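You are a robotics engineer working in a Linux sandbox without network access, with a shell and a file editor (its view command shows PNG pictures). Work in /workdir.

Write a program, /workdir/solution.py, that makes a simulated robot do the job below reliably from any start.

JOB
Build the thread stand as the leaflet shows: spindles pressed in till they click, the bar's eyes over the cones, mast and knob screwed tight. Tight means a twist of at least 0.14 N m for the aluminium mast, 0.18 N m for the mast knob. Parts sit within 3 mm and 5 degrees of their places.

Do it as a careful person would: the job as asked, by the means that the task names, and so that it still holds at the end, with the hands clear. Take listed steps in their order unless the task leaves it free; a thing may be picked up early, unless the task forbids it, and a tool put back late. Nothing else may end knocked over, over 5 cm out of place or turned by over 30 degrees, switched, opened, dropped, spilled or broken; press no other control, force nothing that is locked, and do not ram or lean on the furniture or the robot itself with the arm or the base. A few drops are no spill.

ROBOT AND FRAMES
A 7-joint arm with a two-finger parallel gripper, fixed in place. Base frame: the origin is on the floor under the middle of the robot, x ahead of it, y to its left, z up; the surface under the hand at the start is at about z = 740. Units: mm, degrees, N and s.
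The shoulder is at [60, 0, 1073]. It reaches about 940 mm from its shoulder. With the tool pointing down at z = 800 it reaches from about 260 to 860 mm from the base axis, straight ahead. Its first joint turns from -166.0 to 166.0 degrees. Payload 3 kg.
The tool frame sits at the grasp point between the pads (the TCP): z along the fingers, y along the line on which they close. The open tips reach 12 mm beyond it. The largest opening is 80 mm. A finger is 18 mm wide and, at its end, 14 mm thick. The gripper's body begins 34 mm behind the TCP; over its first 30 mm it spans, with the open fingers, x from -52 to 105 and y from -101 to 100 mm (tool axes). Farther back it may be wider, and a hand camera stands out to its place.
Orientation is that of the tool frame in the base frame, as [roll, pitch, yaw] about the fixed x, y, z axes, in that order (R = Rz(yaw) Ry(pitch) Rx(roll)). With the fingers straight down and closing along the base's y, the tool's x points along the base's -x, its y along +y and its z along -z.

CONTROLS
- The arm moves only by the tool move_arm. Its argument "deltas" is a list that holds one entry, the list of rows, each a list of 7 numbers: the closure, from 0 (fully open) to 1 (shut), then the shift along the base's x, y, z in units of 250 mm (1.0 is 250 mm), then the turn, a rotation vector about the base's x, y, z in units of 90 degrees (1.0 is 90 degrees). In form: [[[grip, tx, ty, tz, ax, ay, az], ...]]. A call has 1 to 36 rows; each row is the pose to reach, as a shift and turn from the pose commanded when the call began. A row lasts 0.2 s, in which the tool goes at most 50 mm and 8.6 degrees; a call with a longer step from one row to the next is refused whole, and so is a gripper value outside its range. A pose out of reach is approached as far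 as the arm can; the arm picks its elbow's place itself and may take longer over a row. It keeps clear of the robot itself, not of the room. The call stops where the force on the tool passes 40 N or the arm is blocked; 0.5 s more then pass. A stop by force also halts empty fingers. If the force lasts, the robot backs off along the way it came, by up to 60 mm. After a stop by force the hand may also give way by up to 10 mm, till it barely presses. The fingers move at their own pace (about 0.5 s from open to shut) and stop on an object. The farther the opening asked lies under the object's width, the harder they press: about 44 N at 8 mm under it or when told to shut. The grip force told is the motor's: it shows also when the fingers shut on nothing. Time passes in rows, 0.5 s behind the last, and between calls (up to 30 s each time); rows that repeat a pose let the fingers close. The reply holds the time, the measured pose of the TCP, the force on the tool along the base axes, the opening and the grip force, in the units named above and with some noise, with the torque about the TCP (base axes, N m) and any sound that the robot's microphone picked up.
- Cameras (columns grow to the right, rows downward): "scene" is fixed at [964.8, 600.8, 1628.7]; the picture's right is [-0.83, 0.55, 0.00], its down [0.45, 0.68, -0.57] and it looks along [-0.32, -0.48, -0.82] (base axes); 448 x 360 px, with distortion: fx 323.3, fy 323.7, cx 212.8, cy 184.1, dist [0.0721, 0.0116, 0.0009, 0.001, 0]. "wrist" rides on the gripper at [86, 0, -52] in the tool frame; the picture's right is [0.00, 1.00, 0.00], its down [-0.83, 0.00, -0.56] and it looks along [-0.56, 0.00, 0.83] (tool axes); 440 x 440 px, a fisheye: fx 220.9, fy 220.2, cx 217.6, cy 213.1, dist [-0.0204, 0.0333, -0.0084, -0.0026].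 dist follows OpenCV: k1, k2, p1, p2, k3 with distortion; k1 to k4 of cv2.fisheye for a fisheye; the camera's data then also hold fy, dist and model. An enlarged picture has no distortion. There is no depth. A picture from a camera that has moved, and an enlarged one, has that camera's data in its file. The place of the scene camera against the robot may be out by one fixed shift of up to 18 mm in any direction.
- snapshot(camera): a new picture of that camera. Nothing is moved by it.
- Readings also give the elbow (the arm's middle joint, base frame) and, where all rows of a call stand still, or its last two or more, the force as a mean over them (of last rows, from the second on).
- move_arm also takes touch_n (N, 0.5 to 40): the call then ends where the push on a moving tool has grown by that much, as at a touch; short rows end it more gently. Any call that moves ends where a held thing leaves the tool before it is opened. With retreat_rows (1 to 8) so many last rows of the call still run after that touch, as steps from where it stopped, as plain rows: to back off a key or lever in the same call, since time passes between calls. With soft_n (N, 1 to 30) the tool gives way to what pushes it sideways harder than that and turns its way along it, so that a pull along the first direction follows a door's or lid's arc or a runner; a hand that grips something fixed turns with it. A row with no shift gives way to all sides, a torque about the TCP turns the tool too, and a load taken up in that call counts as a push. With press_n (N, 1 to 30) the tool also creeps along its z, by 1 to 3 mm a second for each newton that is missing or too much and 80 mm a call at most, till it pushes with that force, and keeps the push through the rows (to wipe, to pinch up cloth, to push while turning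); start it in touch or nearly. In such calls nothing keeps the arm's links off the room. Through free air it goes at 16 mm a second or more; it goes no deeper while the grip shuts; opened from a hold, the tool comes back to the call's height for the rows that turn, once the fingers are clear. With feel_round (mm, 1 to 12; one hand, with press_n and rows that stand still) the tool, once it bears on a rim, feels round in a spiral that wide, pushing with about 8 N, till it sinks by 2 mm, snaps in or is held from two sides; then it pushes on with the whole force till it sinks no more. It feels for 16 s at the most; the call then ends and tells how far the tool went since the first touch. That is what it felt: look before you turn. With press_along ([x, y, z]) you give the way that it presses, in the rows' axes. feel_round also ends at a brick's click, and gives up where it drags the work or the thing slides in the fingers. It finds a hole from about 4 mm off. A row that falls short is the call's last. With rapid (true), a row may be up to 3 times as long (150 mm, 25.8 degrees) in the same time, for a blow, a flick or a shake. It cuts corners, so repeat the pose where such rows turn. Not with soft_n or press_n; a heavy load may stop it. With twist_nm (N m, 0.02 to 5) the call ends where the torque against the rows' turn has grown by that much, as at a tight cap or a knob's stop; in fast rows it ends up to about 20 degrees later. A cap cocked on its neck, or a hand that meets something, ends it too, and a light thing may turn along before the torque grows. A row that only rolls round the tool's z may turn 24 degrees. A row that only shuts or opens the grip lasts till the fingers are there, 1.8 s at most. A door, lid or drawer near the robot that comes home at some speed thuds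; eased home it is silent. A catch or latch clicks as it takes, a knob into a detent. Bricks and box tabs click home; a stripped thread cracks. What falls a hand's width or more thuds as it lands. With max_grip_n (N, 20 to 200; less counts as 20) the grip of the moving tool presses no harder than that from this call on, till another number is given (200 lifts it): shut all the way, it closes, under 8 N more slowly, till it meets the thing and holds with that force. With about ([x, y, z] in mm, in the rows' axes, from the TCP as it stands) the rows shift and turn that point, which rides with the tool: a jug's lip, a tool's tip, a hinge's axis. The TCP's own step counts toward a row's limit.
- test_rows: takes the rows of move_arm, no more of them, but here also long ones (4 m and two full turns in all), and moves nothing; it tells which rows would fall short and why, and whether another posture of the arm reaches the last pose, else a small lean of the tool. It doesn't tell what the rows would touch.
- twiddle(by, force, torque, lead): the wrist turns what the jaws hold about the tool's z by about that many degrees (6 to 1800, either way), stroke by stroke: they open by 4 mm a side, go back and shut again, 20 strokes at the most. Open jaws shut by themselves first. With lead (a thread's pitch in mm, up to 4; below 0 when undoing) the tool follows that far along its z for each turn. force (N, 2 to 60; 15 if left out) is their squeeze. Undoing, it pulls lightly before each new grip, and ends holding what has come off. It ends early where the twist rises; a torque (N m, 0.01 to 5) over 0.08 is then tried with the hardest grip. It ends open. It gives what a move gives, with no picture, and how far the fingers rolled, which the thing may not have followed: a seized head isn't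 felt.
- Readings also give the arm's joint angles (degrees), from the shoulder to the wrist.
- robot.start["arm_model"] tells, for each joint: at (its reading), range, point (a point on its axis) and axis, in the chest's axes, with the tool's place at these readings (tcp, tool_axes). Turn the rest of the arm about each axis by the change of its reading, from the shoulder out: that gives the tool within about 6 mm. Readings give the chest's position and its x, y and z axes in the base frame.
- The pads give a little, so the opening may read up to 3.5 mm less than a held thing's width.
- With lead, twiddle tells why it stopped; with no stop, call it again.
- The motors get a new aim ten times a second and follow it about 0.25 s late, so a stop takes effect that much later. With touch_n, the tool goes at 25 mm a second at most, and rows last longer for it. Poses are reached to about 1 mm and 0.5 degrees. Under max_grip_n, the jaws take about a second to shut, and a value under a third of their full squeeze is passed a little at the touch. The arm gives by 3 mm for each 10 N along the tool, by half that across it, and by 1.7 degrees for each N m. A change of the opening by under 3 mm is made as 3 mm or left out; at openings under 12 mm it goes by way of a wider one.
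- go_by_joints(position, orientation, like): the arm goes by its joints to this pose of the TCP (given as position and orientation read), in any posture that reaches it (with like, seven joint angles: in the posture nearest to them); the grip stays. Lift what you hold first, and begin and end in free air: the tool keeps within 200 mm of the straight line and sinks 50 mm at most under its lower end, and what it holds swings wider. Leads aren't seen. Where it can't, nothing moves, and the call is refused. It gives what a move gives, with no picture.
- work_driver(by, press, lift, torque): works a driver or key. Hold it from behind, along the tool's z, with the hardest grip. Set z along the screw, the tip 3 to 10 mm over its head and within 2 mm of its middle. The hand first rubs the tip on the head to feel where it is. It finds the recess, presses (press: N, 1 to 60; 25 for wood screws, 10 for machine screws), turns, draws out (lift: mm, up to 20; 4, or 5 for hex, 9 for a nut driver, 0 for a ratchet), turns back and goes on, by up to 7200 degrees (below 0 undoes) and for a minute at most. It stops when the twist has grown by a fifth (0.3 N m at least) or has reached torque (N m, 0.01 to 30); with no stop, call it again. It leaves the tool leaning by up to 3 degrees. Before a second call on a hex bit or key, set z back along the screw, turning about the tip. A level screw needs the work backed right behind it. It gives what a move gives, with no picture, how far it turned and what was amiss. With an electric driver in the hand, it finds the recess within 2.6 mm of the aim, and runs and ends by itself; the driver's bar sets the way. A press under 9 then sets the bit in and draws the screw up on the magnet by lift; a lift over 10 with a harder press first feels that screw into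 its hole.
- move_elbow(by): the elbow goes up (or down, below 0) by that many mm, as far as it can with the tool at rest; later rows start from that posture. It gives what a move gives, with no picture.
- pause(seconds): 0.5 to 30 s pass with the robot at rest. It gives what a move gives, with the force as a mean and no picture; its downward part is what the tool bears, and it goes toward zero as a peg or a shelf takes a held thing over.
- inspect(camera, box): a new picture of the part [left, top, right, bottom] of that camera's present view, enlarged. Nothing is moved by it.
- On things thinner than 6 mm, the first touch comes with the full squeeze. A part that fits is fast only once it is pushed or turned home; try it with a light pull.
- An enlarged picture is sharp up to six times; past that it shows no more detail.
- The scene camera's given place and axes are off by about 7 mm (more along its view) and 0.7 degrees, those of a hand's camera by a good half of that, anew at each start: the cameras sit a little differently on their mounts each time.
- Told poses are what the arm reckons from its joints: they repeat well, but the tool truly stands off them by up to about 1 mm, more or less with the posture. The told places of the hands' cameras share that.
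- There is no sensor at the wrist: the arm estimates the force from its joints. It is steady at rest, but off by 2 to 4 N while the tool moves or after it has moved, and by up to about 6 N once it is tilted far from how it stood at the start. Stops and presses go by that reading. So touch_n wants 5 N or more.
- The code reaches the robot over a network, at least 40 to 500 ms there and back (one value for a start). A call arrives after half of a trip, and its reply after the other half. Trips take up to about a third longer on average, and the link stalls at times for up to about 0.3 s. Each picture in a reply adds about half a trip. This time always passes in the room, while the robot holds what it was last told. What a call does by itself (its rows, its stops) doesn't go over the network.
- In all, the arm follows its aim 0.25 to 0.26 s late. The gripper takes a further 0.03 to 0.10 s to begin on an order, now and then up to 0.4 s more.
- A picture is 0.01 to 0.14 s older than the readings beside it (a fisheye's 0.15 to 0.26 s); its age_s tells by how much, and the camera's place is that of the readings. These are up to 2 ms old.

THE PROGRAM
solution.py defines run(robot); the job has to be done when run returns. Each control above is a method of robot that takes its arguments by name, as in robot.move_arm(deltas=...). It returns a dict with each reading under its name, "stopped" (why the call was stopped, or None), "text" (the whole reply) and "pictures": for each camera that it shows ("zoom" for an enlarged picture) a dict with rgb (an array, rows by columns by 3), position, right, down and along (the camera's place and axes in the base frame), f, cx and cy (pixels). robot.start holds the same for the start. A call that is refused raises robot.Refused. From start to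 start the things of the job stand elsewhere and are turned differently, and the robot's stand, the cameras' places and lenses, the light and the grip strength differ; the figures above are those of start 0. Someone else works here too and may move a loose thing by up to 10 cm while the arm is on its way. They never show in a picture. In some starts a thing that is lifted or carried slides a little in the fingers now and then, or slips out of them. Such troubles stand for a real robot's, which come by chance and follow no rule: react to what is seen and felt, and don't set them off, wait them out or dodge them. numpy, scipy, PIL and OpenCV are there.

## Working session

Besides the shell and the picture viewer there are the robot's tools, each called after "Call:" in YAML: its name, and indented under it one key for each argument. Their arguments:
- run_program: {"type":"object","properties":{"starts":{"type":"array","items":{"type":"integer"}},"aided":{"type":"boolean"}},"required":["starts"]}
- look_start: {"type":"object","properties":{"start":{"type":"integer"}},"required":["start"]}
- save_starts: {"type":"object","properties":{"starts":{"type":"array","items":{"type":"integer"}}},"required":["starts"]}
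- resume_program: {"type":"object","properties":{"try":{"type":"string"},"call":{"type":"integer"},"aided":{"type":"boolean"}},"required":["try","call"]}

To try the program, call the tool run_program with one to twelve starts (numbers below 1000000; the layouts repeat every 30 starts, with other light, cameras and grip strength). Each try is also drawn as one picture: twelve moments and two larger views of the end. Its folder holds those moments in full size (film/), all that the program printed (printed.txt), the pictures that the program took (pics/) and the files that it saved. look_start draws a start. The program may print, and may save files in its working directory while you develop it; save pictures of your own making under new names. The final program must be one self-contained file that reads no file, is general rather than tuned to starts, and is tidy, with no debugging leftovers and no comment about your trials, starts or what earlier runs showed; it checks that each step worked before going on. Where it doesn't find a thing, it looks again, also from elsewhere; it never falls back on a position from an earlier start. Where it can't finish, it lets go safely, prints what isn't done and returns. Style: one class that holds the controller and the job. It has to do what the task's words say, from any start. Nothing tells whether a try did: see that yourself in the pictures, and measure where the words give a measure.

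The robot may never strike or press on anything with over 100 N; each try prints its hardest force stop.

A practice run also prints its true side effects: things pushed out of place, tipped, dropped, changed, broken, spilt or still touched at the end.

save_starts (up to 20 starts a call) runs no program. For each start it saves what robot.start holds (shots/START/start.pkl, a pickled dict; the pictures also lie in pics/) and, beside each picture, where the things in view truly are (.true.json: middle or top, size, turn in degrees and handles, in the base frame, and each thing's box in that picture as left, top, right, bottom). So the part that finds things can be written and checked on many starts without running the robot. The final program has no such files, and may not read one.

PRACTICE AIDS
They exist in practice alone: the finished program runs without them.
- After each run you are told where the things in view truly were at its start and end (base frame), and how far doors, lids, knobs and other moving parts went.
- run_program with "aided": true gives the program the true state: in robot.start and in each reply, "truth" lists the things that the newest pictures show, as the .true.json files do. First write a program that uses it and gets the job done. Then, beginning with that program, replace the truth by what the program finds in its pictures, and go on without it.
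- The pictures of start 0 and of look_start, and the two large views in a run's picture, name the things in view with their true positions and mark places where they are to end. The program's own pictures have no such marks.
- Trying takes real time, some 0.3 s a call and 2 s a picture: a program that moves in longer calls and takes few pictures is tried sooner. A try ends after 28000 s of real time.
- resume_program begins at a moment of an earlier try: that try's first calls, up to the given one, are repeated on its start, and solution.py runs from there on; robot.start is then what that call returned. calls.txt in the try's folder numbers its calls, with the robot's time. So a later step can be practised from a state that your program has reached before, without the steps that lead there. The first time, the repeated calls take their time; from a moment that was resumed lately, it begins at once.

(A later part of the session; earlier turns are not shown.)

```bash
cd /workdir && cat src/d_match.py
```

```text
    # ------------------------------------------------------------------ matching shapes to pictures

    def middle(self, name):
        return np.mean(self.bounds(kind_of(name)), axis=0)

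    def slack(self, name):
        """How freely a thing's pose is fitted. Till the camera is calibrated, any thing's height is in doubt."""
        return FREE_SLACK if name in SEATS else FLAT_SLACK + np.array([0, 0, 4 * (not self.calibrated), 0, 0, 0])

    def look_of(self, name, thin=1):
        """A thing's edges and colour spots; for a turned part, as seen from 60 angles off its axis."""
        kind = kind_of(name)
        if (name, thin) not in self.looks:
            if kind in TURNED:
                angles = np.radians(np.arange(1.5, 180, 3))
                eyes = self.middle(name) + 260 * np.c_[np.sin(angles), 0 * angles, np.cos(angles)]
                looks = [turned_look(kind, eye) for eye in eyes]
            else:
                looks = [flat_look(kind)]
            edges = np.array([edge[::thin] for edge, _ in looks])
            spots = np.array([[point for point, _ in spot] for _, spot in looks], float)
            points = np.concatenate([edges[..., :3], spots], axis=1)
            shown = np.ones(points.shape[:2], bool)
            if kind in TURNED:
                shown = ~self.hidden(points, eyes[:, None], [(kind, np.eye(4))], depth=0.4)
            colours = [list(COLOURS).index(colour or name.split()[0]) for _, colour in looks[0][1]]
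            self.looks[name, thin] = points, edges[..., 3:], shown, np.array(colours)
        return self.looks[name, thin]

    def outline(self, name, poses, view, thin=1):
        """For each pose: the edge points and spots in the base frame, the edges' directions, and what shows."""
        points, directions, shown, _ = self.look_of(name, thin)
        eye = apply(np.linalg.inv(poses), [view['eye']])[:, 0] - self.middle(name)
        side, facing = np.zeros(len(poses), int), True
        if name == 'bar':
            half = np.ptp(self.bounds(name), axis=0) / 2
            facing = (np.trunc(1.001 * (points - self.middle(name)) / half) * eye[:, None] > half).any(axis=-1)
        elif kind_of(name) in TURNED:
            side = np.minimum(angle_between(eye, UP) // 3, 59).astype(int)
            poses = poses @ pose(axes=yawed(bearing_of(eye)))
        return apply(poses, points[side]), directions[side] @ np.swapaxes(poses[:, :3, :3], 1, 2), shown[side] & facing

    def open_pixels(self, view, name=None):
        """Where the picture shows neither the hand nor, unless they are sought, its load or the leaflet."""
        in_hand = name is not None and name == self.held
        leaflet = None if in_hand or name == 'leaflet' else self.things.get('leaflet')
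        key = 'open', in_hand, leaflet is not None and leaflet.tobytes()
        if key not in view['maps']:
            mask = np.zeros(view['rgb'].shape[:2], np.uint8)
            mask[3:-3, 3:-3] = 1
            shapes = []
            if view['tool'] is not None:
                fingers = [skin([box], gap=30.0) + (0, view['opening'] / 2, 0) for box in FINGER_BOXES]
                palm = [skin([(-20, 20, y, y + 20, -55, -35.5)], gap=30.0) for y in range(-100, 100, 20)]
                load = [] if in_hand or view['load'] is None else [view['load']]
                shapes = [apply(view['tool'], shape) for shape in fingers + [f * (1, -1, 1) for f in fingers] + palm + load]
                if view['model']:
                    rows, columns = np.indices(mask.shape)
                    mask[np.hypot(columns - view['cx'], rows - view['cy']) > 1.12 * view['f']] = 0
            if leaflet is not None:
                shapes += [apply(leaflet, [(x + dx, p * LEAFLET_LEAN, p * LEAFLET_TOP) for dx in (0, 60) for p in (q, q + 0.25)])
                           for x in np.arange(-LEAFLET_HALF, LEAFLET_HALF, 60) for q in np.arange(0, 1, 0.25)]
            for shape in shapes:
                hull = cv2.convexHull(np.round(self.project(view, shape)[0]).astype(np.int32))
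                cv2.fillConvexPoly(mask, hull, 0)
            view['maps'][key] = cv2.erode(mask, np.ones((5, 5), np.uint8)).astype(bool)
        return view['maps'][key]

    @staticmethod
    def shades(view):
        """The picture at a common brightness."""
        if 'shades' not in view['maps']:
            image = cv2.GaussianBlur(view['rgb'].astype(np.float32), (0, 0), 0.8)
            view['maps']['shades'] = image / (np.median(image) + 30)
        return view['maps']['shades']

    def colour_map(self, view):
        """How well each pixel agrees with each of the colours, from 0 to 1."""
        if 'colours' not in view['maps']:
            logs = np.log(cv2.GaussianBlur(view['rgb'].astype(np.float32), (0, 0), 0.7) + 8)
            light = logs.mean(axis=2)
            light = light - np.median(light[self.open_pixels(view, 'leaflet')])
            values = np.dstack([logs[..., 0] - logs[..., 1], logs[..., 2] - logs[..., 1], light])
            maps = [np.minimum(values - limits[0::2], limits[1::2] - values) / (0.06, 0.1, 0.3)
                    for limits in np.array(list(COLOURS.values()))]
            view['maps']['colours'] = np.clip(np.min(maps, axis=3) + 0.7, 0, 1).astype(np.float32)
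        return view['maps']['colours']

    def edge_map(self, view, blur):
        """Edges as complex numbers that point at twice the angle of their normals, spread by `blur` pixels."""
        blur = 2 ** (np.round(2 * np.log2(max(blur, 1.0))) / 2)
        if blur not in view['maps']:
            image = self.shades(view)
            across, down = (cv2.Sobel(image, cv2.CV_32F, *order) / 8 for order in ((1, 0), (0, 1)))
            field = np.dstack([(across ** 2 - down ** 2).sum(axis=2), 2 * (across * down).sum(axis=2)])
            field /= cv2.dilate(np.linalg.norm(field, axis=2), np.ones((5, 5), np.uint8))[..., None] + 0.02 ** 2
            field = cv2.GaussianBlur(field, (0, 0), blur) * np.hypot(1, blur / 1.1)
            field = field[..., 0] + 1j * field[..., 1]
            view['maps'][blur] = field / np.maximum(1, np.abs(field))
        return view['maps'][blur]

    @staticmethod
    def pixel_index(view, pixels):
        limits = np.array(view['rgb'].shape[1::-1]) - 1
        columns, rows = np.moveaxis(np.clip(pixels + 0.5, 0, limits).astype(int), -1, 0)
        return rows, columns

    def evidence(self, name, poses, view, blur, thin=1, covered=None):
        """What a view says for a thing at each of these poses.

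        Per edge point: how well it lies on an edge (within `blur` mm), the angle that it spans, its distance, whether
        the thing shows it and whether the view does. Then the sum of the spots' colour matches, and their number.
        """
        points, directions, shown = self.outline(name, poses, view, thin)
        count = directions.shape[1]
        pixels, distance = self.project(view, points)
        along = (self.project(view, points[:, :count] + directions)[0] - pixels[:, :count]) @ (1, 1j)
        length = np.abs(along) + 1e-9
        rows, columns = self.pixel_index(view, pixels)
        seen = shown & self.open_pixels(view, name)[rows, columns]
        if covered is not None:
            seen &= ~covered
        field = self.edge_map(view, blur * view['f'] / np.median(distance))[rows[:, :count], columns[:, :count]]
        spots = self.colour_map(view)[self.look_of(name, thin)[3], rows[:, count:], columns[:, count:]]
        return (-(field * np.conj(along / length) ** 2).real, length / view['f'], distance[:, :count], shown[:, :count],
                seen[:, :count], (spots * seen[:, count:]).sum(axis=1), seen[:, count:].sum(axis=1))

    def covers(self, name, poses, views):
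        """For each view and pose, which of a thing's points lie behind other things."""
        return [self.hidden(self.outline(name, poses, view)[0], view['eye'], self.bodies(name, 'leaflet')) for view in views]

    def score(self, name, poses, views, blur=0.6, thin=1, covers=None):
        """How well a thing at each of these poses explains the views' edges and colours, from 0 to 1."""
        if covers is None:
            covers = self.covers(name, poses, views) if len(poses) == 1 and thin == 1 else [None] * len(views)
        sums = np.zeros((5, len(poses)))
        for view, covered in zip(views, covers):
            edges, span, distance, shown, seen, *spots = self.evidence(name, poses, view, blur, thin, covered)
            length = span * distance
            sums += [(edges * length * seen).sum(axis=1), (length * seen).sum(axis=1), *spots,
                     (length * shown).sum(axis=1) / len(views)]
        least = sums[4] * (0.3 if len(views) == 1 else 0.9)
        off_colour = 0.85 * (1 - sums[2] / np.maximum(sums[3], 1))
        return np.maximum(sums[0], 0) / np.maximum(sums[1], least) * (1 - off_colour)

    def held_support(self, name, in_hands, looks, blur):
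        """For a part at each pose in the hand: the support for its rings and for its flanks, and how much of each shows.

        Each look is a list of like views from different places; an edge counts as far as all of them show it.
        """
        flank = np.abs(self.look_of(name)[1][..., 2]).max(axis=0) > 0.5
        sums = 0
        for views in looks:
            evidence = [self.evidence(name, view['tool'] @ in_hands, view, blur) for view in views]
            _, span, distance, _, seen, _, _ = evidence[-1]
            span = span * seen * np.sqrt(distance / 100)
            edges = np.min([edges for edges, *_ in evidence], axis=0)
            sums = sums + np.array([(edges - 0.1) * span, span]) @ np.c_[~flank, flank]
        return sums

    def nudged(self, name, poses, by, frame=None):
        """Poses shifted by by[:3] and turned by by[3:], about the thing's middle or in the given frame."""
        if frame is None:
            frame = pose(apply(poses, [self.middle(name)])[..., 0, :])
        shift, twist = (np.einsum('...ij,...j->...i', frame[..., :3, :3], part) for part in (by[..., :3], by[..., 3:]))
        if kind_of(name) in TURNED:
            twist = twist - poses[..., :3, 2] * np.sum(twist * poses[..., :3, 2], axis=-1, keepdims=True)
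        return pose(frame[..., :3, 3] + shift, turn(twist)) @ shifted(poses, -frame[..., :3, 3])

    def climb(self, name, poses, views, slack, frame=None, blur=3.0, tries=50):
        """Improves each pose by random steps that shrink; slack gives their first size."""
        random = np.random.default_rng(0)
        covers = [np.repeat(covered, tries, axis=0) for covered in self.covers(name, poses, views)]
        for size in (1, 1, 0.7, 0.7, 0.5, 0.35, 0.25, 0.15):
            steps = random.normal(size=(len(poses), tries, 6)) * slack * size * random.uniform(0.2, 1, (len(poses), tries, 1))
            steps[:, 0] = 0
            trials = self.nudged(name, poses[:, None], steps, frame)
            scores = self.score(name, trials.reshape(-1, 4, 4), views, blur * size, covers=covers).reshape(len(poses), tries)
            poses = trials[np.arange(len(poses)), scores.argmax(axis=1)]
        return poses[np.argsort(-scores.max(axis=1))]

    def edge_matches(self, name, where, view, reach):
        """Pairs a thing's edge points with the picture's nearest clear edges, up to `reach` mm away."""
        points, directions, shown = (part[0] for part in self.outline(name, where[None], view))
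        points, shown = points[:len(directions)], shown[:len(directions)]
        pixels, distance = self.project(view, points)
        along = self.project(view, points + directions)[0] - pixels
        weight = np.linalg.norm(along, axis=1) * distance / view['f']
        keep = shown & (weight > 0.15) & self.open_pixels(view, name)[self.pixel_index(view, pixels)]
        others = self.bodies(name, 'leaflet') + ([] if kind_of(name) in TURNED else [(kind_of(name), where)])
        keep[keep] = ~self.hidden(points[keep], self.true_camera(view)[0], others)
        if not keep.any():
            return None
        pixels, normals, scale = pixels[keep], unit(along[keep, ::-1] * (1, -1)), view['f'] / np.median(distance)
        span = max(1.5, reach * scale)
        offsets = np.arange(-np.ceil(span) - 2, np.ceil(span) + 2.1, 0.5)
        profile = 0
        for aside in (-1.2, 0, 1.2):
            at = (pixels + aside * unit(along[keep]))[:, None] + offsets[:, None] * normals[:, None]
            profile = profile + cv2.remap(self.shades(view), at.astype(np.float32), None, cv2.INTER_LINEAR,
                                          borderMode=cv2.BORDER_REPLICATE) / 3
        slope, offsets = np.linalg.norm(profile[:, 2:] - profile[:, :-2], axis=2), offsets[2:-2]
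        before, slope, after = slope[:, :-2], slope[:, 1:-1], slope[:, 2:]
        clear = slope / (slope + 0.04) * (slope >= before) * (slope > after) * (slope > 0.008)
        best = np.arange(len(pixels)), (clear * np.exp(-(offsets / span) ** 2)).argmax(axis=1)
        offset = offsets[best[1]] + 0.25 * (after - before)[best] / np.maximum((2 * slope - before - after)[best], 1e-6)
        return (apply(np.linalg.inv(where), points[keep]), pixels + np.clip(offset, -span - 2, span + 2)[:, None] * normals,
                normals / (0.5 + 0.1 * scale), clear[best] * weight[keep])

    def fit(self, name, where, views, slack, frame=None, reach=2.0, seen_at=None):
        """Least-squares fit of a pose to the views' edges.

        Given the pose at which each view alone shows the thing, the camera's mounting is fitted too.
        """
        calibrate = seen_at is not None
        spread = np.r_[slack, [5.0] * 3 + [0.6] * 3 if calibrate else [0.0] * 6]
        free = np.flatnonzero(spread)
        known, x = np.r_[np.zeros(6), self.camera_error * (not calibrate)], np.zeros(len(free))
        if calibrate:
            x[-6:] = self.camera_error / spread[6:]

        def unpack(x):
            values = known.copy()
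            values[free] += x * spread[free]
            return self.nudged(name, where, values[:6], frame), values[6:]

        def misses(x, matches):
            moved, error = unpack(x)
            return np.concatenate([np.sum((self.project(view, apply(moved, points), error)[0] - pixels) * normals, axis=1)
                                   for view, (points, pixels, normals, _) in matches])
        for part in (1, 1, 0.6, 0.4, 0.3):
            moved, self.camera_error = unpack(x)
            matches = [(view, self.edge_matches(name, seen, view, reach * part))
                       for view, seen in zip(views, seen_at or [moved] * len(views))]
            matches = [match for match in matches if match[1] is not None]
            if not matches:
                break
            trust = np.concatenate([match[3] for _, match in matches])
            for tolerance in (30, 10, 3) if seen_at else (1.5 * reach * part,) * 3:
                miss = misses(x, matches)
                slopes = np.array([misses(x + step, matches) - miss for step in 0.001 * np.eye(len(x))]) / 0.001
                weighted = slopes * trust / (1 + (miss / tolerance) ** 2)
                x = x - np.linalg.solve(weighted @ slopes.T + np.eye(len(x)), weighted @ miss + x)
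            seen_at = None
        moved, self.camera_error = unpack(x)
        return moved

    def search(self, name, views):
        """The pose within reach that best explains the views, and its score. Places that have changed come first."""
        kind, middle = kind_of(name), self.middle(name)
        loose, width = name in SEATS, np.ptp(self.bounds(kind), axis=0)[:2].min()
        step = {'leaflet': 16.0, 'tray': 12.0, 'foot': 8.0, 'cone': 8.0}.get(kind, 5.0)
        places = np.array(list(itertools.product(np.arange(-1000, 1000, step), repeat=2)))
        places = places[(np.hypot(*places.T) < 1000) & (np.hypot(*places.T) > 250)]
        if 'foot' in self.things and name != 'foot':
            places = places[np.linalg.norm(places - self.things['foot'][:2, 3], axis=1) < (650 if loose else 480)]
        taken = [(self.centre(other), 0.8 * width) for other in self.around() if other != name and kind_of(other) == kind]
        for centre, radius in taken + [(centre, 30) for other, centre in self.ruled_out if other == name]:
            places = places[np.linalg.norm(places - centre[:2], axis=1) > radius]
        colour = np.bincount(self.look_of(name)[3]).argmax()

        def stands_out(centres):
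            if kind in ('spindle', 'mast'):
                return self.novelty(views, centres)
            return 1 - 0.9 * self.colour_share(views, centres, colour, width) if kind == 'knob' else np.ones(len(centres))
        found = []
        for (tilt, height), support in itertools.product(RESTS[kind], (0, BOARD, 2 * BOARD) if loose else (0,)):
            round_ = kind in TURNED and tilt % 180 == 0
            yaws = np.arange(0, 180 if kind in ('bar', 'tray') else 360, 360 if round_ else 15 if kind in TURNED else 6.0)
            axes = yawed(yaws) @ turn([tilt, 0.0, 0])
            centres = np.c_[places, np.full(len(places), TABLE + support + height)]
            share = self.colour_share(views, centres, colour, width / 4)
            weight = stands_out(centres) * (1 + self.novelty(views, centres))
            likely = np.argsort(-share * weight * (share > 0.4))[:min(np.sum(share > 0.4), 24000 // len(axes))]
            poses = pose(centres[likely, None] - axes @ middle, axes).reshape(-1, 4, 4)
            scores = np.concatenate([self.score(name, poses[i:i + 2000], views, 0.7 * step, thin=3)
                                     for i in range(0, len(poses), 2000)] + [[]]) * np.repeat(weight[likely], len(axes))
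            best = np.argsort(-scores)[:200]
            found += [(scores[i], poses[i]) for i in best[self.has_room(name, poses[best])]]
        starts, marks = [], np.vstack([middle, np.diag([0, 0, 30] if kind in TURNED else [60, 0, 0])])
        for _, where in sorted(found, key=lambda item: -item[0]):
            if len(starts) < 10 and all(np.abs(apply(where - other, marks)).max() > 2 * step for other in starts):
                starts.append(where)
        if not starts:
            return None, 0.0
        ends = self.climb(name, np.array(starts), views, self.slack(name) * (1 if loose else step / 8), blur=0.6 * step)
        centres = apply(ends, [middle])[:, 0]
        scores = self.score(name, ends, views, 2.0, covers=self.covers(name, ends, views))
        scores *= self.has_room(name, ends) * stands_out(centres)
        best = np.argmax(scores * (1 + self.novelty(views, centres)) + (scores > FOUND))
        return ends[best], scores[best]

    def has_room(self, name, poses):
        """Which poses do not have a part within another thing, save where it is made to fit."""
        room = np.full(len(poses), np.inf)
        if name in SEATS and name != 'bar':
            core = apply(poses, np.outer((0.4, 1, 1.6), self.middle(name)))
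            for kind, where in self.bodies(name):
                if kind in ('rack', 'tray', 'foot', 'leaflet'):
                    room = np.minimum(room, np.median(distance_to(kind, apply(np.linalg.inv(where), core)), axis=1))
        return (room > 2.5) | (poses[:, 2, 2] > 0.9) & (name != 'knob')

    def novelty(self, views, places):
        """How far places look other than in the first overviews, from near 0 to 1."""
        def colours(view):
            at = self.pixel_index(view, self.project(view, places)[0])
            return np.where(self.open_pixels(view)[at][:, None], cv2.GaussianBlur(self.shades(view), (0, 0), 1.8)[at], np.nan)
        before = np.array([colours(view) for view in self.first_overviews or views])
        change = np.array([np.fmin.reduce(np.linalg.norm(colours(view) - before, axis=2)) for view in views])
        return np.clip(np.nansum(change, axis=0) / (np.isfinite(change).sum(axis=0) + 0.1) / 0.2, 0.05, 1)

    def colour_share(self, views, places, colour, size):
        """The mean share of a colour within `size` mm of places, over the views that show them."""
        total, count = np.zeros((2, len(places)))
        for view in views:
            pixels, distance = self.project(view, places)
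            at = self.pixel_index(view, pixels)
            seen = self.open_pixels(view)[at]
            if seen.any():
                blur = size * view['f'] / np.median(distance[seen])
                total += seen * cv2.GaussianBlur(self.colour_map(view)[colour], (0, 0), blur)[at]
                count += seen
        return total / np.maximum(count, 1) - 0.2 / (count + 1)
```

```bash
cd /workdir && cat src/e_find.py src/f_plan.py
```

```text
    # ------------------------------------------------------------------ finding things

    def centre(self, name):
        return apply(self.things[name], [self.middle(name)])[0]

    def picture_of(self, name):
        return self.close_up(self.centre(name), 1.15 * np.ptp(self.bounds(kind_of(name)), axis=0).max() + 35)

    def overview(self, bearing, radius=640.0):
        """A wide picture, looking straight down."""
        axes = tool_axes(bearing, 34.0)
        self.travel(pose(yawed(bearing) @ (radius, 0, TABLE + 450) - axes @ CAMERA_AT, axes))
        return self.close_up(yawed(bearing) @ (radius + 60, 0, TABLE), 640)

    def find(self, name, views):
        """Looks for a thing in these views: first at its last place, then everywhere."""
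        if name in self.things:
            last = self.things[name]
            where = self.climb(name, last[None], views, self.slack(name))[0]
            if self.score(name, where[None], views, 2.0)[0] > FOUND + 0.1:
                self.things[name] = last if near(where, last, 2, 1) else where
                return True
        where, score = self.search(name, views)
        if score > FOUND:
            self.things[name] = where
        return score > FOUND

    def find_work(self):
        """Finds the leaflet and the foot, beginning where the scene camera is aimed."""
        scene = self.lenses['scene']
        aim = scene['eye'] + scene['axes'][2] * (TABLE - scene['eye'][2]) / scene['axes'][2, 2]
        for aside in (0, 30, -30, 60, -60):
            views = [self.overview(bearing_of(aim) + aside), self.snapshot()]
            self.find('leaflet', views)
            if self.find('foot', views):
                self.things.pop('leaflet', None)
                return views[1]
        raise Setback('the foot is not found')

    def find_boards(self, views):
        """Finds the two boards. The rack is the one, and lies the way round, that shows its parts."""
        if 'rack' in self.things and self.score('rack', self.things['rack'][None], views, 3.0)[0] > FOUND:
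            return
        self.things.pop('rack', None)
        boards = [self.things.pop(name) for name in [n for n in ('tray', 'other tray') if self.find(n, views)]]
        ways = [(i, board @ pose(axes=yawed(flip))) for i, board in enumerate(boards) for flip in (0.0, 180.0)]
        scores = [sum(self.score(name, (rack @ pose(place))[None], views, 4.0)[0] for name, place in ON_RACK.items())
                  for _, rack in ways]
        if max(scores, default=0) > FOUND:
            index, self.things['rack'] = ways[np.argmax(scores)]
            self.things.update({name: self.things['rack'] @ pose(place) for name, place in ON_RACK.items()
                                if name not in (*self.built, self.held)})
            del boards[index]
        self.things.update(zip(('tray', 'other tray'), boards))

    def find_parts(self):
        """Finds the boards and the loose parts in the overviews. Tells whether none is missing."""
        self.find_boards(self.overviews)
        return all([name in self.things and kind_of(name) in ('spindle', 'mast') or self.find(name, self.overviews)
                    for name in SEATS if name not in (*self.built, self.held)])

    def survey(self):
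        """Looks down on the work from several sides and finds all that is not yet built."""
        views = [] if 'foot' in self.things else [self.find_work()]
        bearing = bearing_of(self.centre('foot'))
        for stations in (((23, 640), (0, 640), (-23, 640)), ((-40, 560), (-12, 740), (12, 740), (40, 560), (0, 520))):
            views += [self.overview(bearing + aside, radius) for aside, radius in stations]
            self.overviews = [view for view in views if not view['model']]
            if all([self.find('leaflet', views), self.find('foot', self.overviews), self.find_parts()]):
                break
        if 'leaflet' not in self.things or 'mast' not in self.things and not self.calibrated:
            raise Setback('the tall things are not found')
        self.floor = TABLE
        self.first_overviews = self.first_overviews or self.overviews
        self.move_built()

    def calibrate(self):
        """Looks at the foot from all round, which gives both its place and how the hand camera is mounted."""
        def seen_in(view):
            where = self.climb('foot', self.things['foot'][None], [view], 1.5 * self.slack('foot'), blur=5.0, tries=200)
            return self.fit('foot', where[0], [view], self.slack('foot'))
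        views, seen_at = [], []
        for _ in range(5):
            self.go_to_view(self.centre('foot'), 'foot', views, tilts=(-15, 0, 34), yaw_apart=80)
            views.append(self.close_up(self.centre('foot'), 210))
            seen_at.append(seen_in(views[-1]))
            if self.score('foot', seen_at[-1][None], views[-1:])[0] < FOUND:
                raise Setback('the foot does not show where it was')
        where = self.fit('foot', on_table(seen_at[-1]), views, FLAT_SLACK, seen_at=seen_at)
        seen_at = [where] * len(views) + [self.climb('foot', where[None], [view], FLAT_SLACK)[0] for view in self.overviews]
        where = self.fit('foot', where, views + self.overviews, FLAT_SLACK, seen_at=seen_at)
        if min(self.score('foot', where[None], [view])[0] for view in views) < FOUND:
            self.camera_error = np.zeros(6)
            raise Setback('the views of the foot do not agree')
        self.things['foot'], self.calibrated = where, True
        self.things['leaflet'] = self.climb('leaflet', on_table(self.things['leaflet'])[None], self.overviews, FLAT_SLACK)[0]
        for name in ('rack', 'tray', 'other tray'):
            self.things.pop(name, None)
        self.find_parts()

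    def move_built(self):
        self.things.update({name: self.seat(name) for name in self.built})

    def lookalikes(self, name, views):
        """Poses that the first looks at a part may confuse with its last one, the likeliest first.

        It may be nearer or farther. A long one that lies may be shifted along itself, and be turned over.
        """
        last, centre, size = self.things[name], self.centre(name), np.ptp(self.bounds(kind_of(name)), axis=0)
        if name not in SEATS or len(views) > 2:
            return np.array([last])
        along, ray = last[:3, size.argmax()], unit(centre - views[0]['eye'])
        up, turns, slides = unit(UP - along[2] * along), [np.eye(3)], [0]
        if size.max() > 60 and abs(along[2]) < 0.5:
            slides = np.arange(-40, 41, 4)
            level = np.c_[along, np.cross(up, along), up] @ last[:3, :3].T
            turns += [level, turn(90 * along) @ level] if name == 'bar' else [turn(180 * up)]
        depths = np.arange(-15, 16, 3) if len(views) > 1 else [0]
        poses = np.array([pose(centre + depth * ray + slide * along, turned) @ shifted(last, -centre)
                          for turned, depth, slide in itertools.product(turns, depths, slides)])
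        return poses[np.argsort(-self.score(name, poses, views, 2.0))]

    def refine(self, name, views):
        """Fits a thing's pose to close views. Tells whether each of them shows it there.

        Where the views leave a doubt, the thing is taken to stand upright.
        """
        last, slack = self.things[name], self.slack(name)
        ends = self.climb(name, np.array([last, last, *self.lookalikes(name, views)[:3]]), views, slack, blur=2.5)[:1]
        if name == 'knob':
            leans = np.vstack([ring(0, 0, 0, lean, count)[:, :3] for lean, count in ((0, 1), (15, 6), (30, 10), (90, 10), (180, 1))])
            starts = pose(apply(ends[0], [self.middle(name)]), turn(leans)) @ pose(-self.middle(name))
            ends = self.climb(name, starts, views, slack / 2, blur=1.5, tries=30)[:4]
        fits = [self.fit(name, where, views, slack) for where in ends]
        for where in (*fits, last):
            if angle_between(where[:3, 2], UP) < 12:
                where = self.nudged(name, where, np.r_[0, 0, 0, swing(where[:3, 2], UP)])
                fits.append(self.fit(name, where, views, slack * (1, 1, 1, 0, 0, 1)))
        scores = np.array([[self.score(name, where[None], [view])[0] for view in views] for where in fits])
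        tilts = angle_between(np.array(fits)[:, :3, 2], UP)
        best = np.argmax(scores.mean(axis=1) + 0.05 * (tilts < 0.01) + 0.05 * (tilts < 45))
        if scores[best].mean() < FOUND + 0.03 * (len(views) > 1) or scores[best].min() < 0.65 * FOUND:
            return False
        self.things[name] = fits[best]
        self.move_built()
        return True

    def measure(self, name):
        """Looks at a thing from two sides. Gives the views, or None if it is not at its last place."""
        views = []
        for _ in range(2):
            self.go_to_view(self.centre(name), name, views, 215 + self.middle(name)[2] * 0.8)
            views.append(self.picture_of(name))
            if not self.refine(name, views):
                return None
        return views

    def guesses(self, name):
        """Where a thing may be: at its last place, where a new survey shows it, or in one of its own places."""
        yield self.things.get(name)
        for _ in range(2):
            if name != 'foot':
                self.things.pop(name, None)
            self.survey()
            yield self.things.get(name)
            if name in self.things and name in SEATS:
                self.ruled_out.append((name, self.centre(name)))
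            if name in ON_RACK and 'rack' in self.things:
                yield self.things['rack'] @ pose(ON_RACK[name])
            if name in SEATS:
                yield self.seat(name)

    def locate(self, name):
        """Measures a thing, and searches for it if it has been moved. Gives the views."""
        self.ruled_out = []
        for guess in self.guesses(name):
            if guess is not None:
                self.things[name] = guess
                views = self.measure(name)
                if views:
                    return views
        if name != 'foot':
            self.things.pop(name, None)
        raise Setback(f'the {name} is not found')

    # ------------------------------------------------------------------ choosing grips

    def seat(self, name):
        return self.things['foot'] @ pose(SEATS[name])

    def world_at(self, name):
        """The things as they will stand when a part's turn has come."""
        earlier = itertools.takewhile(lambda other: other != name, SEATS)
        return {**self.things, **{other: self.seat(other) for other in earlier}}

    def best_tool(self, name, where, in_hand, rise, things):
        """The best tool pose for holding a part at a pose, to be reached straight down from `rise` mm higher.

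        Gives its merit and the pose, or None.
        """
        yaws = np.arange(0, 360, 5.0 if kind_of(name) in TURNED else 180.0)
        tools = where @ pose(axes=yawed(yaws)) @ np.linalg.inv(in_hand)
        tools = tools[tools[:, 2, 2] < 0.05]
        opening, merit = self.opening_for(name, in_hand), np.zeros(len(tools))
        if name in things:
            things = {**things, name: where}
        for height in (0, 6, *np.linspace(0, rise, 2 + int(rise / 30))[1:]):
            if not len(tools):
                return None
            raised = shifted(tools, UP * height)
            joints, room = self.postures(raised) if height in (0, rise) else (None, np.full(len(tools), 20))
            gap = self.clearance(raised, joints, opening, things=things, cap=10.0)
            merit = merit + (gap + np.minimum(room, 20) / 4) * (1 if height in (0, 6) else 1 / (1 + int(rise / 30)))
            if height == 0:
                merit -= np.abs(joints[:, 6] - self.joints[6]) / 120
            good = (gap > (1.2 if height == 0 else 2.5)) & (room > 5)
            tools, merit = tools[good], merit[good]
        return (merit.max(), tools[merit.argmax()]) if len(tools) else None

    @staticmethod
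    def holds(name):
        """The ways to have a part in the hand, the straight ones first, as (merit, its pose in the tool frame)."""
        points, rolls = HANDLING[kind_of(name)].points, BAR_ROLLS if name == 'bar' else (0,)
        for roll, tilt, (rank, (x, z)), side in itertools.product(rolls, GRIP_TILTS, enumerate(points), (1.0, -1.0)):
            if (tilt or side > 0) and (tilt < 40 if name == 'bar' else tilt > 40 or not x):
                tool = pose((0, 0, 4), turn([float(roll), 0, 0])) @ pose((-side * x, 0, z - 4), tool_axes(0.0, side * tilt))
                yield -2 * rank - tilt / 6 - 6 * (tilt > 0) - abs(roll), np.linalg.inv(tool)

    def grips(self, name, where, things, holds=None):
        """The ways to pick a part up, as (merit, tool pose, the part in the hand)."""
        for merit, in_hand in self.holds(name) if holds is None else holds:
            if abs(angle_between(in_hand[:3, 2], -UP) - angle_between(where[:3, 2], UP)) < 70:
                best = self.best_tool(name, where, in_hand, 2 * HOVER, things)
                if best:
                    yield best[0] + merit, best[1], in_hand

    def seat_tool(self, name, in_hand, things):
        """The best tool pose for taking a part down to its seat, with its merit."""
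        handling = HANDLING[kind_of(name)]
        rise = handling.entry - handling.low + HOVER
        return self.best_tool(name, shifted(self.seat(name), UP * handling.low), in_hand, rise, things)

    def direct_grip(self, name, where, things):
        """The best grip that serves both to pick a part up and to seat it, or None."""
        options = []
        for merit, tool, in_hand in self.grips(name, where, things):
            at_seat = self.seat_tool(name, in_hand, things)
            if at_seat:
                options.append((merit + at_seat[0], tool, in_hand))
                if len(options) >= 8 or options[-1][0] > 72:
                    break
        return max(options, key=lambda option: option[0], default=None)

    @staticmethod
    def room_at(places, things):
        """The distance from places to the nearest of these (name, pose) things, up to 130 mm."""
        gaps = [distance_to(kind_of(name), apply(np.linalg.inv(where), places)) for name, where in things]
        return np.min(gaps, axis=0, initial=130.0)

    def free_poses(self, name):
        """Poses at which a part could be put down, clear of all else: upright and near ones first."""
        kind, things = kind_of(name), self.world_at(name)
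        grid = np.array(list(itertools.product(np.arange(-800, 800, 25.0), repeat=2)))
        places = np.c_[grid, np.full(len(grid), TABLE)][np.abs(np.hypot(*grid.T) - 630) < 150]
        places = places[self.colour_share(self.overviews, places, list(COLOURS).index('mat'), 35.0) > 0.8]
        if 'tray' in things:
            places = np.vstack([places, apply(things['tray'], [(x, y, BOARD) for x in (-50, 0, 50) for y in (-35, 0, 35)])])
        others = [item for item in (*things.items(), *self.things.items()) if item[0] not in (name, 'tray')]
        room = self.room_at(places + 10 * UP, others)
        merit = room - 0.15 * np.linalg.norm(places - self.centre(name), axis=1)
        chosen = []
        for i in np.argsort(-merit):
            if len(chosen) < 8 and room[i] > 65 and all(np.linalg.norm(places[i] - other) > 60 for other in chosen):
                chosen.append(places[i])
        for tilt, height in RESTS[kind][kind in ('spindle', 'mast'):1 + (kind in TURNED)]:
            cradles = apply(things['rack'], [CRADLE]) if kind == 'knob' and tilt and 'rack' in things else ()
            for place in (*cradles, *chosen):
                for yaw in (0,) if kind in TURNED and tilt == 0 else (180, 135, 225, 90, 270, 45, 315, 0):
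                    axes = yawed(bearing_of(place) + yaw) @ turn([0.0, tilt, 0])
                    yield pose(place + height * UP - axes @ self.middle(name), axes)

    def parkings(self, name, in_hands):
        """Free poses for a part, each with the first of these grips that gets it there and the tool's pose."""
        for where in self.free_poses(name):
            bests = ((index, self.best_tool(name, where, in_hand, 2 * HOVER, self.around()))
                     for index, in_hand in enumerate(in_hands))
            yield from itertools.islice(((where, index, best[1]) for index, best in bests if best), 1)

    def best_grips(self, name, where):
        """The best way to pick a part up for each of its tilts in the hand."""
        grips = sorted(self.grips(name, where, self.things), key=lambda grip: -grip[0])
        tilts = [tuple(np.round(in_hand[:3, 2], 2)) for _, _, in_hand in grips]
        return [grip for index, grip in enumerate(grips) if tilts[:index].count(tilts[index]) < 2]

    def parking(self, name, in_hands):
        """Where to put a part so that it can be seated from there, or else after one more move.

        Gives the index of the grip and the tool's pose, or None.
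        """
        things = self.world_at(name)
        seating = [hold for hold in self.holds(name) if self.seat_tool(name, hold[1], things)]
        reached = []
        for where, *parking in self.parkings(name, in_hands):
            if any(self.grips(name, where, things, seating)):
                return parking
            reached.append((where, parking))
        for where, parking in reached[:4]:
            onward = self.parkings(name, [in_hand for _, _, in_hand in self.best_grips(name, where)])
            if any(any(self.grips(name, then, things, seating)) for then, _, _ in onward):
                return parking
        return reached[0][1] if reached and self.held else None

    def shoves(self, name):
        """Strokes of the shut fingers that push a part toward more room, the best first, as first and last tool pose."""
        centre, body = self.centre(name), apply(self.things[name], self.skin_of(name))
        others = {other: where for other, where in self.things.items() if other != name}
        tip = body[:, 2].min() + (0.7 if name == 'bar' else 0.3) * np.ptp(body[:, 2])
        axes = tool_axes(*np.array(list(itertools.product(np.arange(0, 360, 15.0), (0.0, 24, 45)))).T)
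        tips = pose(-12 * axes[:, :, 2] + 9 * np.abs(axes[:, 2, :1]) * UP, axes)
        on_edge = name == 'bar' and self.things[name][2, 2] < 0.7

        def merit(way):
            ahead = centre + np.outer((45, 90, 180), way)
            room = self.room_at(ahead + 25 * UP, others.items()) - np.maximum(np.abs(np.hypot(*ahead.T[:2]) - 620) - 120, 0)
            return room.mean() + 300 * on_edge * abs(way @ self.things[name][:3, 2])
        for way in sorted(ring(0, 0, 0, 1, 24)[:, :3], key=merit, reverse=True):
            gaps = [self.room_at(body + far * way, others.items()).min() for far in (0, 10, 25, 45)]
            lane = body[np.abs((body - centre) @ np.cross(UP, way)) < 12]
            touch = np.r_[centre[:2], tip] + way * ((lane - centre) @ way).min()
            ends = np.array([shifted(tips, touch + far * way) for far in (-24, 5 if on_edge else 30)])
            spare = np.full(len(tips), 99.0 if min(gaps) > min(gaps[0], 0) - 2 else -1.0)
            for (tools, things), height in itertools.product(zip(ends, (self.things, others)), (0, 15, 2 * HOVER)):
                good = spare > 0
                if good.any():
                    raised = shifted(tools[good], height * UP)
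                    joints, room = self.postures(raised)
                    gap = self.clearance(raised, joints, 0.0, things=things) - (5 if height else 2)
                    spare[good] = np.minimum(spare[good], np.minimum(gap, room - 5))
            if spare.max() > 0:
                yield ends[:, spare.argmax()]
```

```bash
cd /workdir && cat src/g_handle.py; cat exp/job.py
```

```text
    # ------------------------------------------------------------------ handling parts

    def rise(self, height):
        self.follow(self.line(self.aim, shifted(self.aim, height * UP), step=15.0))

    def comes_loose(self):
        """Lifts the gripped part out of where it is. If it is fast or bears something else, lets go of it."""
        start, name = self.aim, self.held
        on_stand = np.hypot(*(self.things[name] - self.seat(name))[:2, 3]) < 12
        height = 2 * HOVER + on_stand * HANDLING[kind_of(name)].entry
        stopped = self.slide(shifted(start, height * UP), step=5.0, touch_n=12)
        if not self.holding():
            raise Setback(f'the {name} has slipped out')
        if stopped:
            self.slide(start, step=2.0, touch_n=12)
            self.let_go()
        return not stopped

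    def pick_up(self, name, tool, in_hand, views):
        self.take(name, tool, in_hand, views)
        if not self.comes_loose():
            raise Setback(f'the {name} does not come loose')

    def holding(self):
        return self.held is not None and self.opening > 4

    def take(self, name, tool, in_hand, views=()):
        """Comes straight down on a part and grips it. With the views it was measured in, it looks once more."""
        self.set_opening(self.opening_for(name, in_hand))
        self.travel(shifted(tool, 2 * HOVER * UP))
        self.lift_elbow()
        if views:
            planned, before = tool, self.things[name]
            seen = self.refine(name, [*views, self.picture_of(name)])
            tool = self.things[name] @ np.linalg.inv(before) @ tool
            if not seen or not near(planned, tool, 4, 10):
                raise Setback(f'the {name} has been moved')
        self.slide(shifted(tool, 1.6 * HOVER * UP))
        self.slide(tool, step=5.0, touch_n=10)
        if not near(self.tool, tool, 2.5, 2):
            raise Setback(f'the fingers met something at the {name}')
        self.set_opening(0)
        if not -7 < self.opening - self.width_in(name, in_hand) < 4:
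            raise Setback(f'the {name} is not in the fingers')
        miss = (np.linalg.inv(self.tool) @ tool)[:3, 3]
        self.held, self.in_hand = name, shifted(in_hand, miss * (1, 0, 1))
        self.picked, self.misses = Pick(self.in_hand, -self.tool[2, :3]), 0

    def let_go(self, height=2 * HOVER):
        name, self.held = self.held, None
        self.set_opening(self.opening_for(name, self.in_hand))
        self.rise(height)

    def held_pose(self, name, looks, swings):
        """Where a part shows in the hand, and its score. It may have slid along the pads or turned between them."""
        tool, pads, views = self.tool, pose((0, 0, 3)), [views[-1] for views in looks]

        def fitted(in_hand, slack, reach):
            return np.linalg.inv(tool) @ self.fit(name, tool @ in_hand, views, slack, tool @ pads, reach)

        def merits(in_hands, blur):
            support, length = self.held_support(name, in_hands, looks, blur)
            return support @ FLANK_WEIGHT / outline, 0.5 * support[:, 1] / (length[:, 1] + 0.05)
        roll = 10.0 if abs(self.picked.in_hand[2, 1]) > 0.05 else 0.2
        gripped = fitted(self.picked.in_hand, np.array([0, 0.8, 0, roll, 0, 0]), 2.0)
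        downs = unit(np.array([-tool[2, :3], self.picked.down]) * (1, 0, 1))
        downs = downs[:1 + (angle_between(*downs) > 20)]
        down, slides, swings = (grid.ravel() for grid in np.meshgrid(range(len(downs)), SLIDES, swings))
        poses = self.nudged(name, gripped, np.c_[slides[:, None] * downs[down], np.outer(swings, (0, 1, 0))], pads)
        doubt = 0.005 * np.log1p(np.abs(slides)) + 0.01 * np.log1p(np.abs(swings)) + 0.04 * (swings != 0)
        outline = (self.held_support(name, poses[swings == 0], looks, 0.7)[1] @ FLANK_WEIGHT).max()
        merit = np.concatenate([sum(merits(some, 0.7)) for some in np.array_split(poses, 9)]) - doubt
        bests = list({np.argmax(merit - (np.abs(swings) > limit)) for limit in (0, 5, 20, 90)})
        fits = np.array([fitted(poses[best], HELD_SLACK, 1.5) for best in bests])
        scores, flanks = merits(fits, 0.5)
        best = np.argmax(scores + flanks - doubt[bests])
        return fits[best], scores[best] - doubt[bests[best]]

    def look_at_load(self):
        if not self.holding():
            raise Setback(f'the {self.held} has slipped out')
        views = [self.close_up(self.tool[:3, 3], 80)]
        if np.ptp(self.bounds(kind_of(self.held)), axis=0).max() > 60:
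            views.append(self.close_up(apply(self.things[self.held], [(0, 0, 10)])[0], 220 if self.held == 'bar' else 90))
        return views

    def check_hold(self):
        """Looks at the held part, and takes note if it has shifted in the fingers.

        A part that hangs in balance and has touched nothing is expected to slide at most, not to turn. What seems
        to be a shift is looked at again from higher up, where the background is another.
        """
        name, looks = self.held, [[view] for view in self.look_at_load()]
        lever = np.cross(apply(self.picked.in_hand, [self.middle(name)])[0] - (0, 0, 3), self.picked.down)[1]
        steady = abs(lever) < 8 and angle_between(-self.tool[2, :3], self.picked.down) < 20 and not self.misses
        in_hand, score = self.held_pose(name, looks, [0.0] if steady else SWINGS)
        if score > SEEN_IN_HAND and near(in_hand, self.in_hand, 1.3, 2):
            return
        self.rise(HOVER)
        looks = [views + [view] for views, view in zip(looks, self.look_at_load())]
        for swings in ([0.0], SWINGS)[not steady:]:
            in_hand, score = self.held_pose(name, looks, swings)
            if score > SEEN_IN_HAND:
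                if not near(in_hand, self.in_hand, 1.3, 2):
                    self.in_hand = in_hand
                return

    def foot_in_place(self):
        """Sees whether the foot stands where it did, if enough of it shows from here."""
        view, before = self.close_up(self.centre('foot'), 230), self.things['foot']
        shown = self.edge_matches('foot', before, view, 1.0)
        if not shown or len(shown[0]) < 0.3 * len(flat_look('foot')[0]):
            return True
        return self.refine('foot', [view]) and near(self.things['foot'], before, 2, 1.5)

    def bring(self, name):
        """Carries the held part over its seat. Gives the tool's pose for taking it down there."""
        handling, located = HANDLING[kind_of(name)], False
        for _ in range(5):
            best = self.seat_tool(name, self.in_hand, self.around())
            if best is None:
                self.put_aside()
                raise Setback(f'the {name} needs another grip')
            on_foot = np.linalg.inv(self.things['foot']) @ best[1] @ self.in_hand
            self.travel(shifted(best[1], (handling.entry - handling.low + HOVER) * UP))
            self.lift_elbow()
            if not located and not self.foot_in_place():
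                located = bool(self.locate('foot'))
                continue
            self.check_hold()
            goal = self.things['foot'] @ on_foot @ np.linalg.inv(self.in_hand)
            if near(goal, best[1], 4, 4):
                return goal
        raise Setback(f'the {name} does not keep still in the hand')

    def clicked(self):
        return 'snap' in self.heard or 'click' in self.heard

    def lower(self, name, goal):
        """Takes the held part down into its fit. After two misses it also tries round about."""
        spindle, handling = kind_of(name) == 'spindle', HANDLING[kind_of(name)]
        depth = handling.entry - handling.low
        asides = [np.zeros(3), *ring(0, 0, 0, handling.play, 6)[:, :3], *ring(0, 0, 0, 1.9 * handling.play, 9)[:, :3]]
        self.heard = ''

        def height():
            return self.tool[2, 3] - goal[2, 3] + handling.low
        for aside in asides if self.misses > 1 else asides[:1]:
            above = shifted(goal, aside + (depth + 6) * UP)
            self.follow(self.line(self.aim, above, step=15.0))
            self.slide(shifted(goal, aside - 4 * UP), step=2.0 if depth < 20 else 3.5, touch_n=10)
            if spindle and self.holding() and handling.inside < height() < handling.entry + (-1 if aside.any() else 5):
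                self.call('move_arm', deltas=[[[self.closure] + [0.0] * 6] * 4], press_n=14, feel_round=4,
                          press_along=[0, 0, -1])
            if not self.holding():
                raise Setback(f'the {name} has slipped out')
            beside = (spindle or name in THREADS) and height() < handling.low - 2.5
            if height() < handling.inside and not beside or spindle and self.clicked():
                return
            self.rise(max(0, above[2, 3] - self.aim[2, 3]))
            if beside:
                break
        self.misses += 1
        raise Setback(f'the {name} does not go into its place')

    def grip_in_line(self, name, lean):
        """Has a part that stands in its fit in the fingers, with the tool within `lean` degrees of its axis."""
        if self.held:
            if angle_between(self.tool[:3, 2], -UP) < lean and np.hypot(*(self.tool - self.seat(name))[:2, 3]) < 1.2 * lean:
                return
            self.let_go()
        self.things[name] = shifted(self.seat(name), (self.things[name] - self.seat(name))[2, 3] * UP)
        straight = [(merit, in_hand) for merit, in_hand in self.holds(name) if angle_between(in_hand[:3, 2], -UP) < lean]
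        for _, tool, in_hand in self.grips(name, self.things[name], self.things, straight):
            return self.take(name, tool, in_hand)
        raise Setback(f'the {name} cannot be taken from above')

    def press_home(self, name):
        """Pushes a spindle that stands in its socket down till it clicks. Without a click, a pull tells."""
        for force in (29, 36):
            if not self.clicked():
                self.grip_in_line(name, 15.0)
                self.slide(shifted(self.aim, -36 * UP), step=2.0, touch_n=force)
        if self.clicked():
            self.let_go()
        elif self.comes_loose():
            self.misses += 1
            raise Setback(f'the {name} has not clicked')

    def roll(self, angle):
        """Turns the tool about its z. Gives the twist that it then feels against such a turn."""
        self.slide(self.aim @ pose(axes=yawed(angle)), twist_nm=0.6)
        return -np.dot(self.reading['wrist_torque'], self.tool[:3, 2])

    def last_turn(self, name):
        """Grips a thread's head and turns it on in small steps till it is well tight. Gives the twist that it bore."""
        self.roll(min(0.0, 45 - self.joints[6]))
        idle = np.mean([self.roll(2.0) for _ in range(4)][1:])
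        self.set_opening(0)
        borne, twist, turned = 0.0, 0.0, 0.0
        while borne < THREADS[name][0] + 0.17 and turned < 45:
            step = 3.0 if max(borne, twist) < 0.08 else 1.2
            before, twist, turned = twist, self.roll(step) - idle, turned + step
            borne = max(borne, min(before, twist))
        self.set_opening(self.opening_for(name, self.in_hand))
        return borne

    def screw_tight(self, name):
        """Runs a part down its thread with a light grip, then tightens it."""
        self.grip_in_line(name, 2.5)
        tight, pitch = THREADS[name]
        lowest = self.tool[2, 3] - HANDLING[name].low - 3
        self.held, twist = None, 0.0
        for count in range(6):
            if twist < tight + 0.03 and self.tool[2, 3] > lowest:
                stopped = self.call('twiddle', by=1800, force=20, torque=tight + 0.07, lead=pitch)['stopped']
                twist = self.last_turn(name) if stopped or count > 1 else 0.0
        self.rise(2 * HOVER)
        if twist < tight + 0.03:
            raise Setback(f'the {name} has not come tight')

    def put_aside(self):
        """Puts the held part down at a free place, from where it can be taken and seated."""
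        parking = self.parking(self.held, [self.in_hand])
        if parking is None:
            raise Setback(f'there is no place for the {self.held}')
        self.put_down(parking[1])

    def put_down(self, tool):
        where = tool @ self.in_hand
        self.travel(shifted(tool, HOVER * UP))
        self.check_hold()
        tool = where @ np.linalg.inv(self.in_hand)
        self.follow(self.line(self.aim, shifted(tool, 12 * UP), step=15.0))
        self.slide(shifted(tool, -3 * UP), step=2.0, touch_n=8)
        self.let_go()

    def set_aside(self, name, views):
        """Moves a part to a better place, if it can be picked up. Tells whether it did."""
        grips = self.best_grips(name, self.things[name])
        parking = grips and self.parking(name, [in_hand for _, _, in_hand in grips])
        if parking:
            self.pick_up(name, *grips[parking[0]][1:], views)
            self.put_down(parking[1])
        return bool(parking)

    def shove(self, name):
        """Pushes a part a little way with the fingertips; a bar on its edge tips over. Tells whether it could."""
        for start, end in self.shoves(name):
            self.set_opening(0)
            self.travel(shifted(start, 2 * HOVER * UP))
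            self.lift_elbow()
            if not self.slide(start, step=5.0, touch_n=8):
                self.slide(end, step=4.0, touch_n=8)
                self.slide(between(self.aim, start, 0.15), step=4.0)
            self.rise(2 * HOVER)
            self.things[name] = shifted(self.things[name], 0.7 * (end - start)[:3, 3])
            return True
        return False

    def in_the_way(self, name):
        """A loose part that keeps the hand from this one, or None."""
        others = [other for other in SEATS if other in self.things and other not in (name, *self.built)]
        others.sort(key=lambda other: (kind_of(other) in ('spindle', 'mast'), np.linalg.norm(self.centre(other) - self.centre(name))))
        for count in (1, 2):
            for gone in itertools.combinations([other for other in others if np.linalg.norm(self.centre(other) - self.centre(name)) < 220], count):
                if any(self.grips(name, self.things[name], {key: self.things[key] for key in self.things.keys() - gone})):
                    return gone[0]
        return None

    def choose_grip(self, name, views):
        """A grip that will seat the part at its turn, and the views in which it was last measured.

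        Where there is none, the part is moved first, or else what is in the way.
        """
        for _ in range(5):
            grip = self.direct_grip(name, self.things[name], self.world_at(name))
            if grip:
                return *grip[1:], views
            if not self.set_aside(name, views):
                other = self.in_the_way(name)
                if not (other and self.set_aside(other, self.locate(other)) or self.shove(name)):
                    break
            views = self.locate(name)
        raise Setback(f'the {name} cannot be gripped')


class Job(Dev):
    true = {}
    raw = []
    saved = []
    def call(self, control, **a):
        r = super().call(control, **a)
        if 'truth' in r and r.get('pictures'):
            self.raw = r['truth']
        if 'position' not in r and self.verbose:
            print(f'  #{self.n} {control}')
        return r
    def err(self, name):
        if name not in self.things: return 'unknown'
        c = self.centre(name); k = kind_of(name)
        cands = [t for t in self.raw if kind_of(NAMES.get(t['name'], '?')) == k and (k != 'cone' or NAMES[t['name']] == name)]
        s = f'at {c} tilt {angle_between(self.things[name][:3, 2], UP):.1f} yaw {bearing_of(self.things[name][:3, 0]):.1f}'
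        if not cands: return s
        t = min(cands, key=lambda t: np.linalg.norm(c - t['centre']))
        return s + f" err {c - t['centre']} true yaw {t['yaw']}"
    def say(self, *a):
        print(f"[{self.reading['clock']:.0f}s cpu {time.process_time():.0f}]", *a)
    def refine(self, name, views):
        ok = super().refine(name, views)
        self.say('refine', name, ok, [round(float(self.score(name, self.things[name][None], [v])[0]), 2) for v in views], self.err(name))
        self.keep('refine', name, views)
        return ok
    def keep(self, what, name, views):
        self.saved.append(dict(what=what, name=name, n=self.n, things=dict(self.things), error=self.camera_error.copy(), truth=self.raw, held=self.held, in_hand=self.in_hand, tool=self.tool, joints=self.joints, built=list(self.built), picked=self.picked and tuple(self.picked), misses=self.misses,
                               views=[{k: (v if k != 'maps' else {}) for k, v in view.items()} for view in views]))
    def close_up(self, *a, **k):
        self.last = super().close_up(*a, **k)
        self.recent = self.recent[-3:] + [self.last]
        return self.last
    recent = []
    def check_hold(self):
        before = self.in_hand.copy(); self.recent = []
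        try:
            super().check_hold()
        finally:
            d = self.in_hand @ np.linalg.inv(before)
            self.things[self.held] = self.tool @ self.in_hand
            self.say('check_hold', self.held, 'shift', d[:3, 3], 'turn', turn_vector(d[:3, :3]), 'score', round(float(self.score(self.held, self.things[self.held][None], [self.last], 0.3)[0]), 2), self.err(self.held))
            self.keep('hold', self.held, self.recent); self.saved[-1]['before'] = before; self.recent = []
    def held_pose(self, name, views, swings):
        where, sc = super().held_pose(name, views, swings)
        a = where @ np.linalg.inv(self.picked.in_hand)
        print('       seen %.2f' % sc, len(views[0]), len(swings), a[:3, 3], turn_vector(a[:3, :3]))
        return where, sc
    def search(self, name, views):
        where, sc = super().search(name, views)
        self.say('search', name, round(float(sc), 2), None if where is None else (apply(where, [self.middle(name)])[0], where[:3, 2]))
        return where, sc
    def survey(self):
        super().survey()
        for n in self.things: self.say('survey', n, self.err(n) if n not in ('leaflet',) else self.things[n][:3, 3])
        self.keep('survey', None, self.overviews)
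    def calibrate(self):
        super().calibrate()
        self.say('calibrated', self.camera_error, self.err('foot'))
        self.keep('calibrated', None, [])
    def take(self, name, tool, in_hand, views=()):
        g = np.linalg.inv(in_hand)
        self.say('take', name, 'point', g[:3, 3], 'tilt', round(float(angle_between(g[:3, 2], -UP)), 1), 'tool', tool[:3, 3], 'lean', self.split(tool))
        super().take(name, tool, in_hand, views)
    def mount(self, name):
        self.say('MOUNT', name)
        super().mount(name)
    def make_ready(self, name):
        self.say('make_ready', name)
        super().make_ready(name)
    def lower(self, name, goal):
        self.say('lower', name, goal[:3, 3], self.split(goal), 'foot', self.err('foot'))
        super().lower(name, goal)
    def off_seat(self, name):
        r = super().off_seat(name)
        self.say('off_seat', name, r)
        return r
    def put_down(self, tool):
        self.say('put_down', self.held, (tool @ self.in_hand)[:3, 3])
        super().put_down(tool)


def logged(job, *a):
    import contextlib
    with open('full.txt', 'w', buffering=1) as f, contextlib.redirect_stdout(f):
        try:
            job.run(*a)
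        except Exception:
            import traceback; traceback.print_exc(file=f)
        finally:
            import resource; job.say('END', resource.getrusage(0).ru_maxrss // 1024, 'MB')
            pickle.dump(dict(saved=job.saved, start={k: v for k, v in job.robot.start.items()}), open('log.pkl', 'wb'))
    lines = [l.strip()[:70] for l in open('full.txt') if l.startswith(('Setback', 'Not done', 'The thread', 'Traceback', 'RESULT')) or 'Error' in l]
    out = []
    for l in lines:
        if 'left the tool' in l or 'stopped on the way: stopped in row' in l: l = 'stop on way' + l[42:]
        if l not in out[-3:] and 'injected' not in l: out.append(l)
    print(' | '.join(out).replace('Setback: ', '')[-900:])


def run(robot):
    logged(Job(robot))
```

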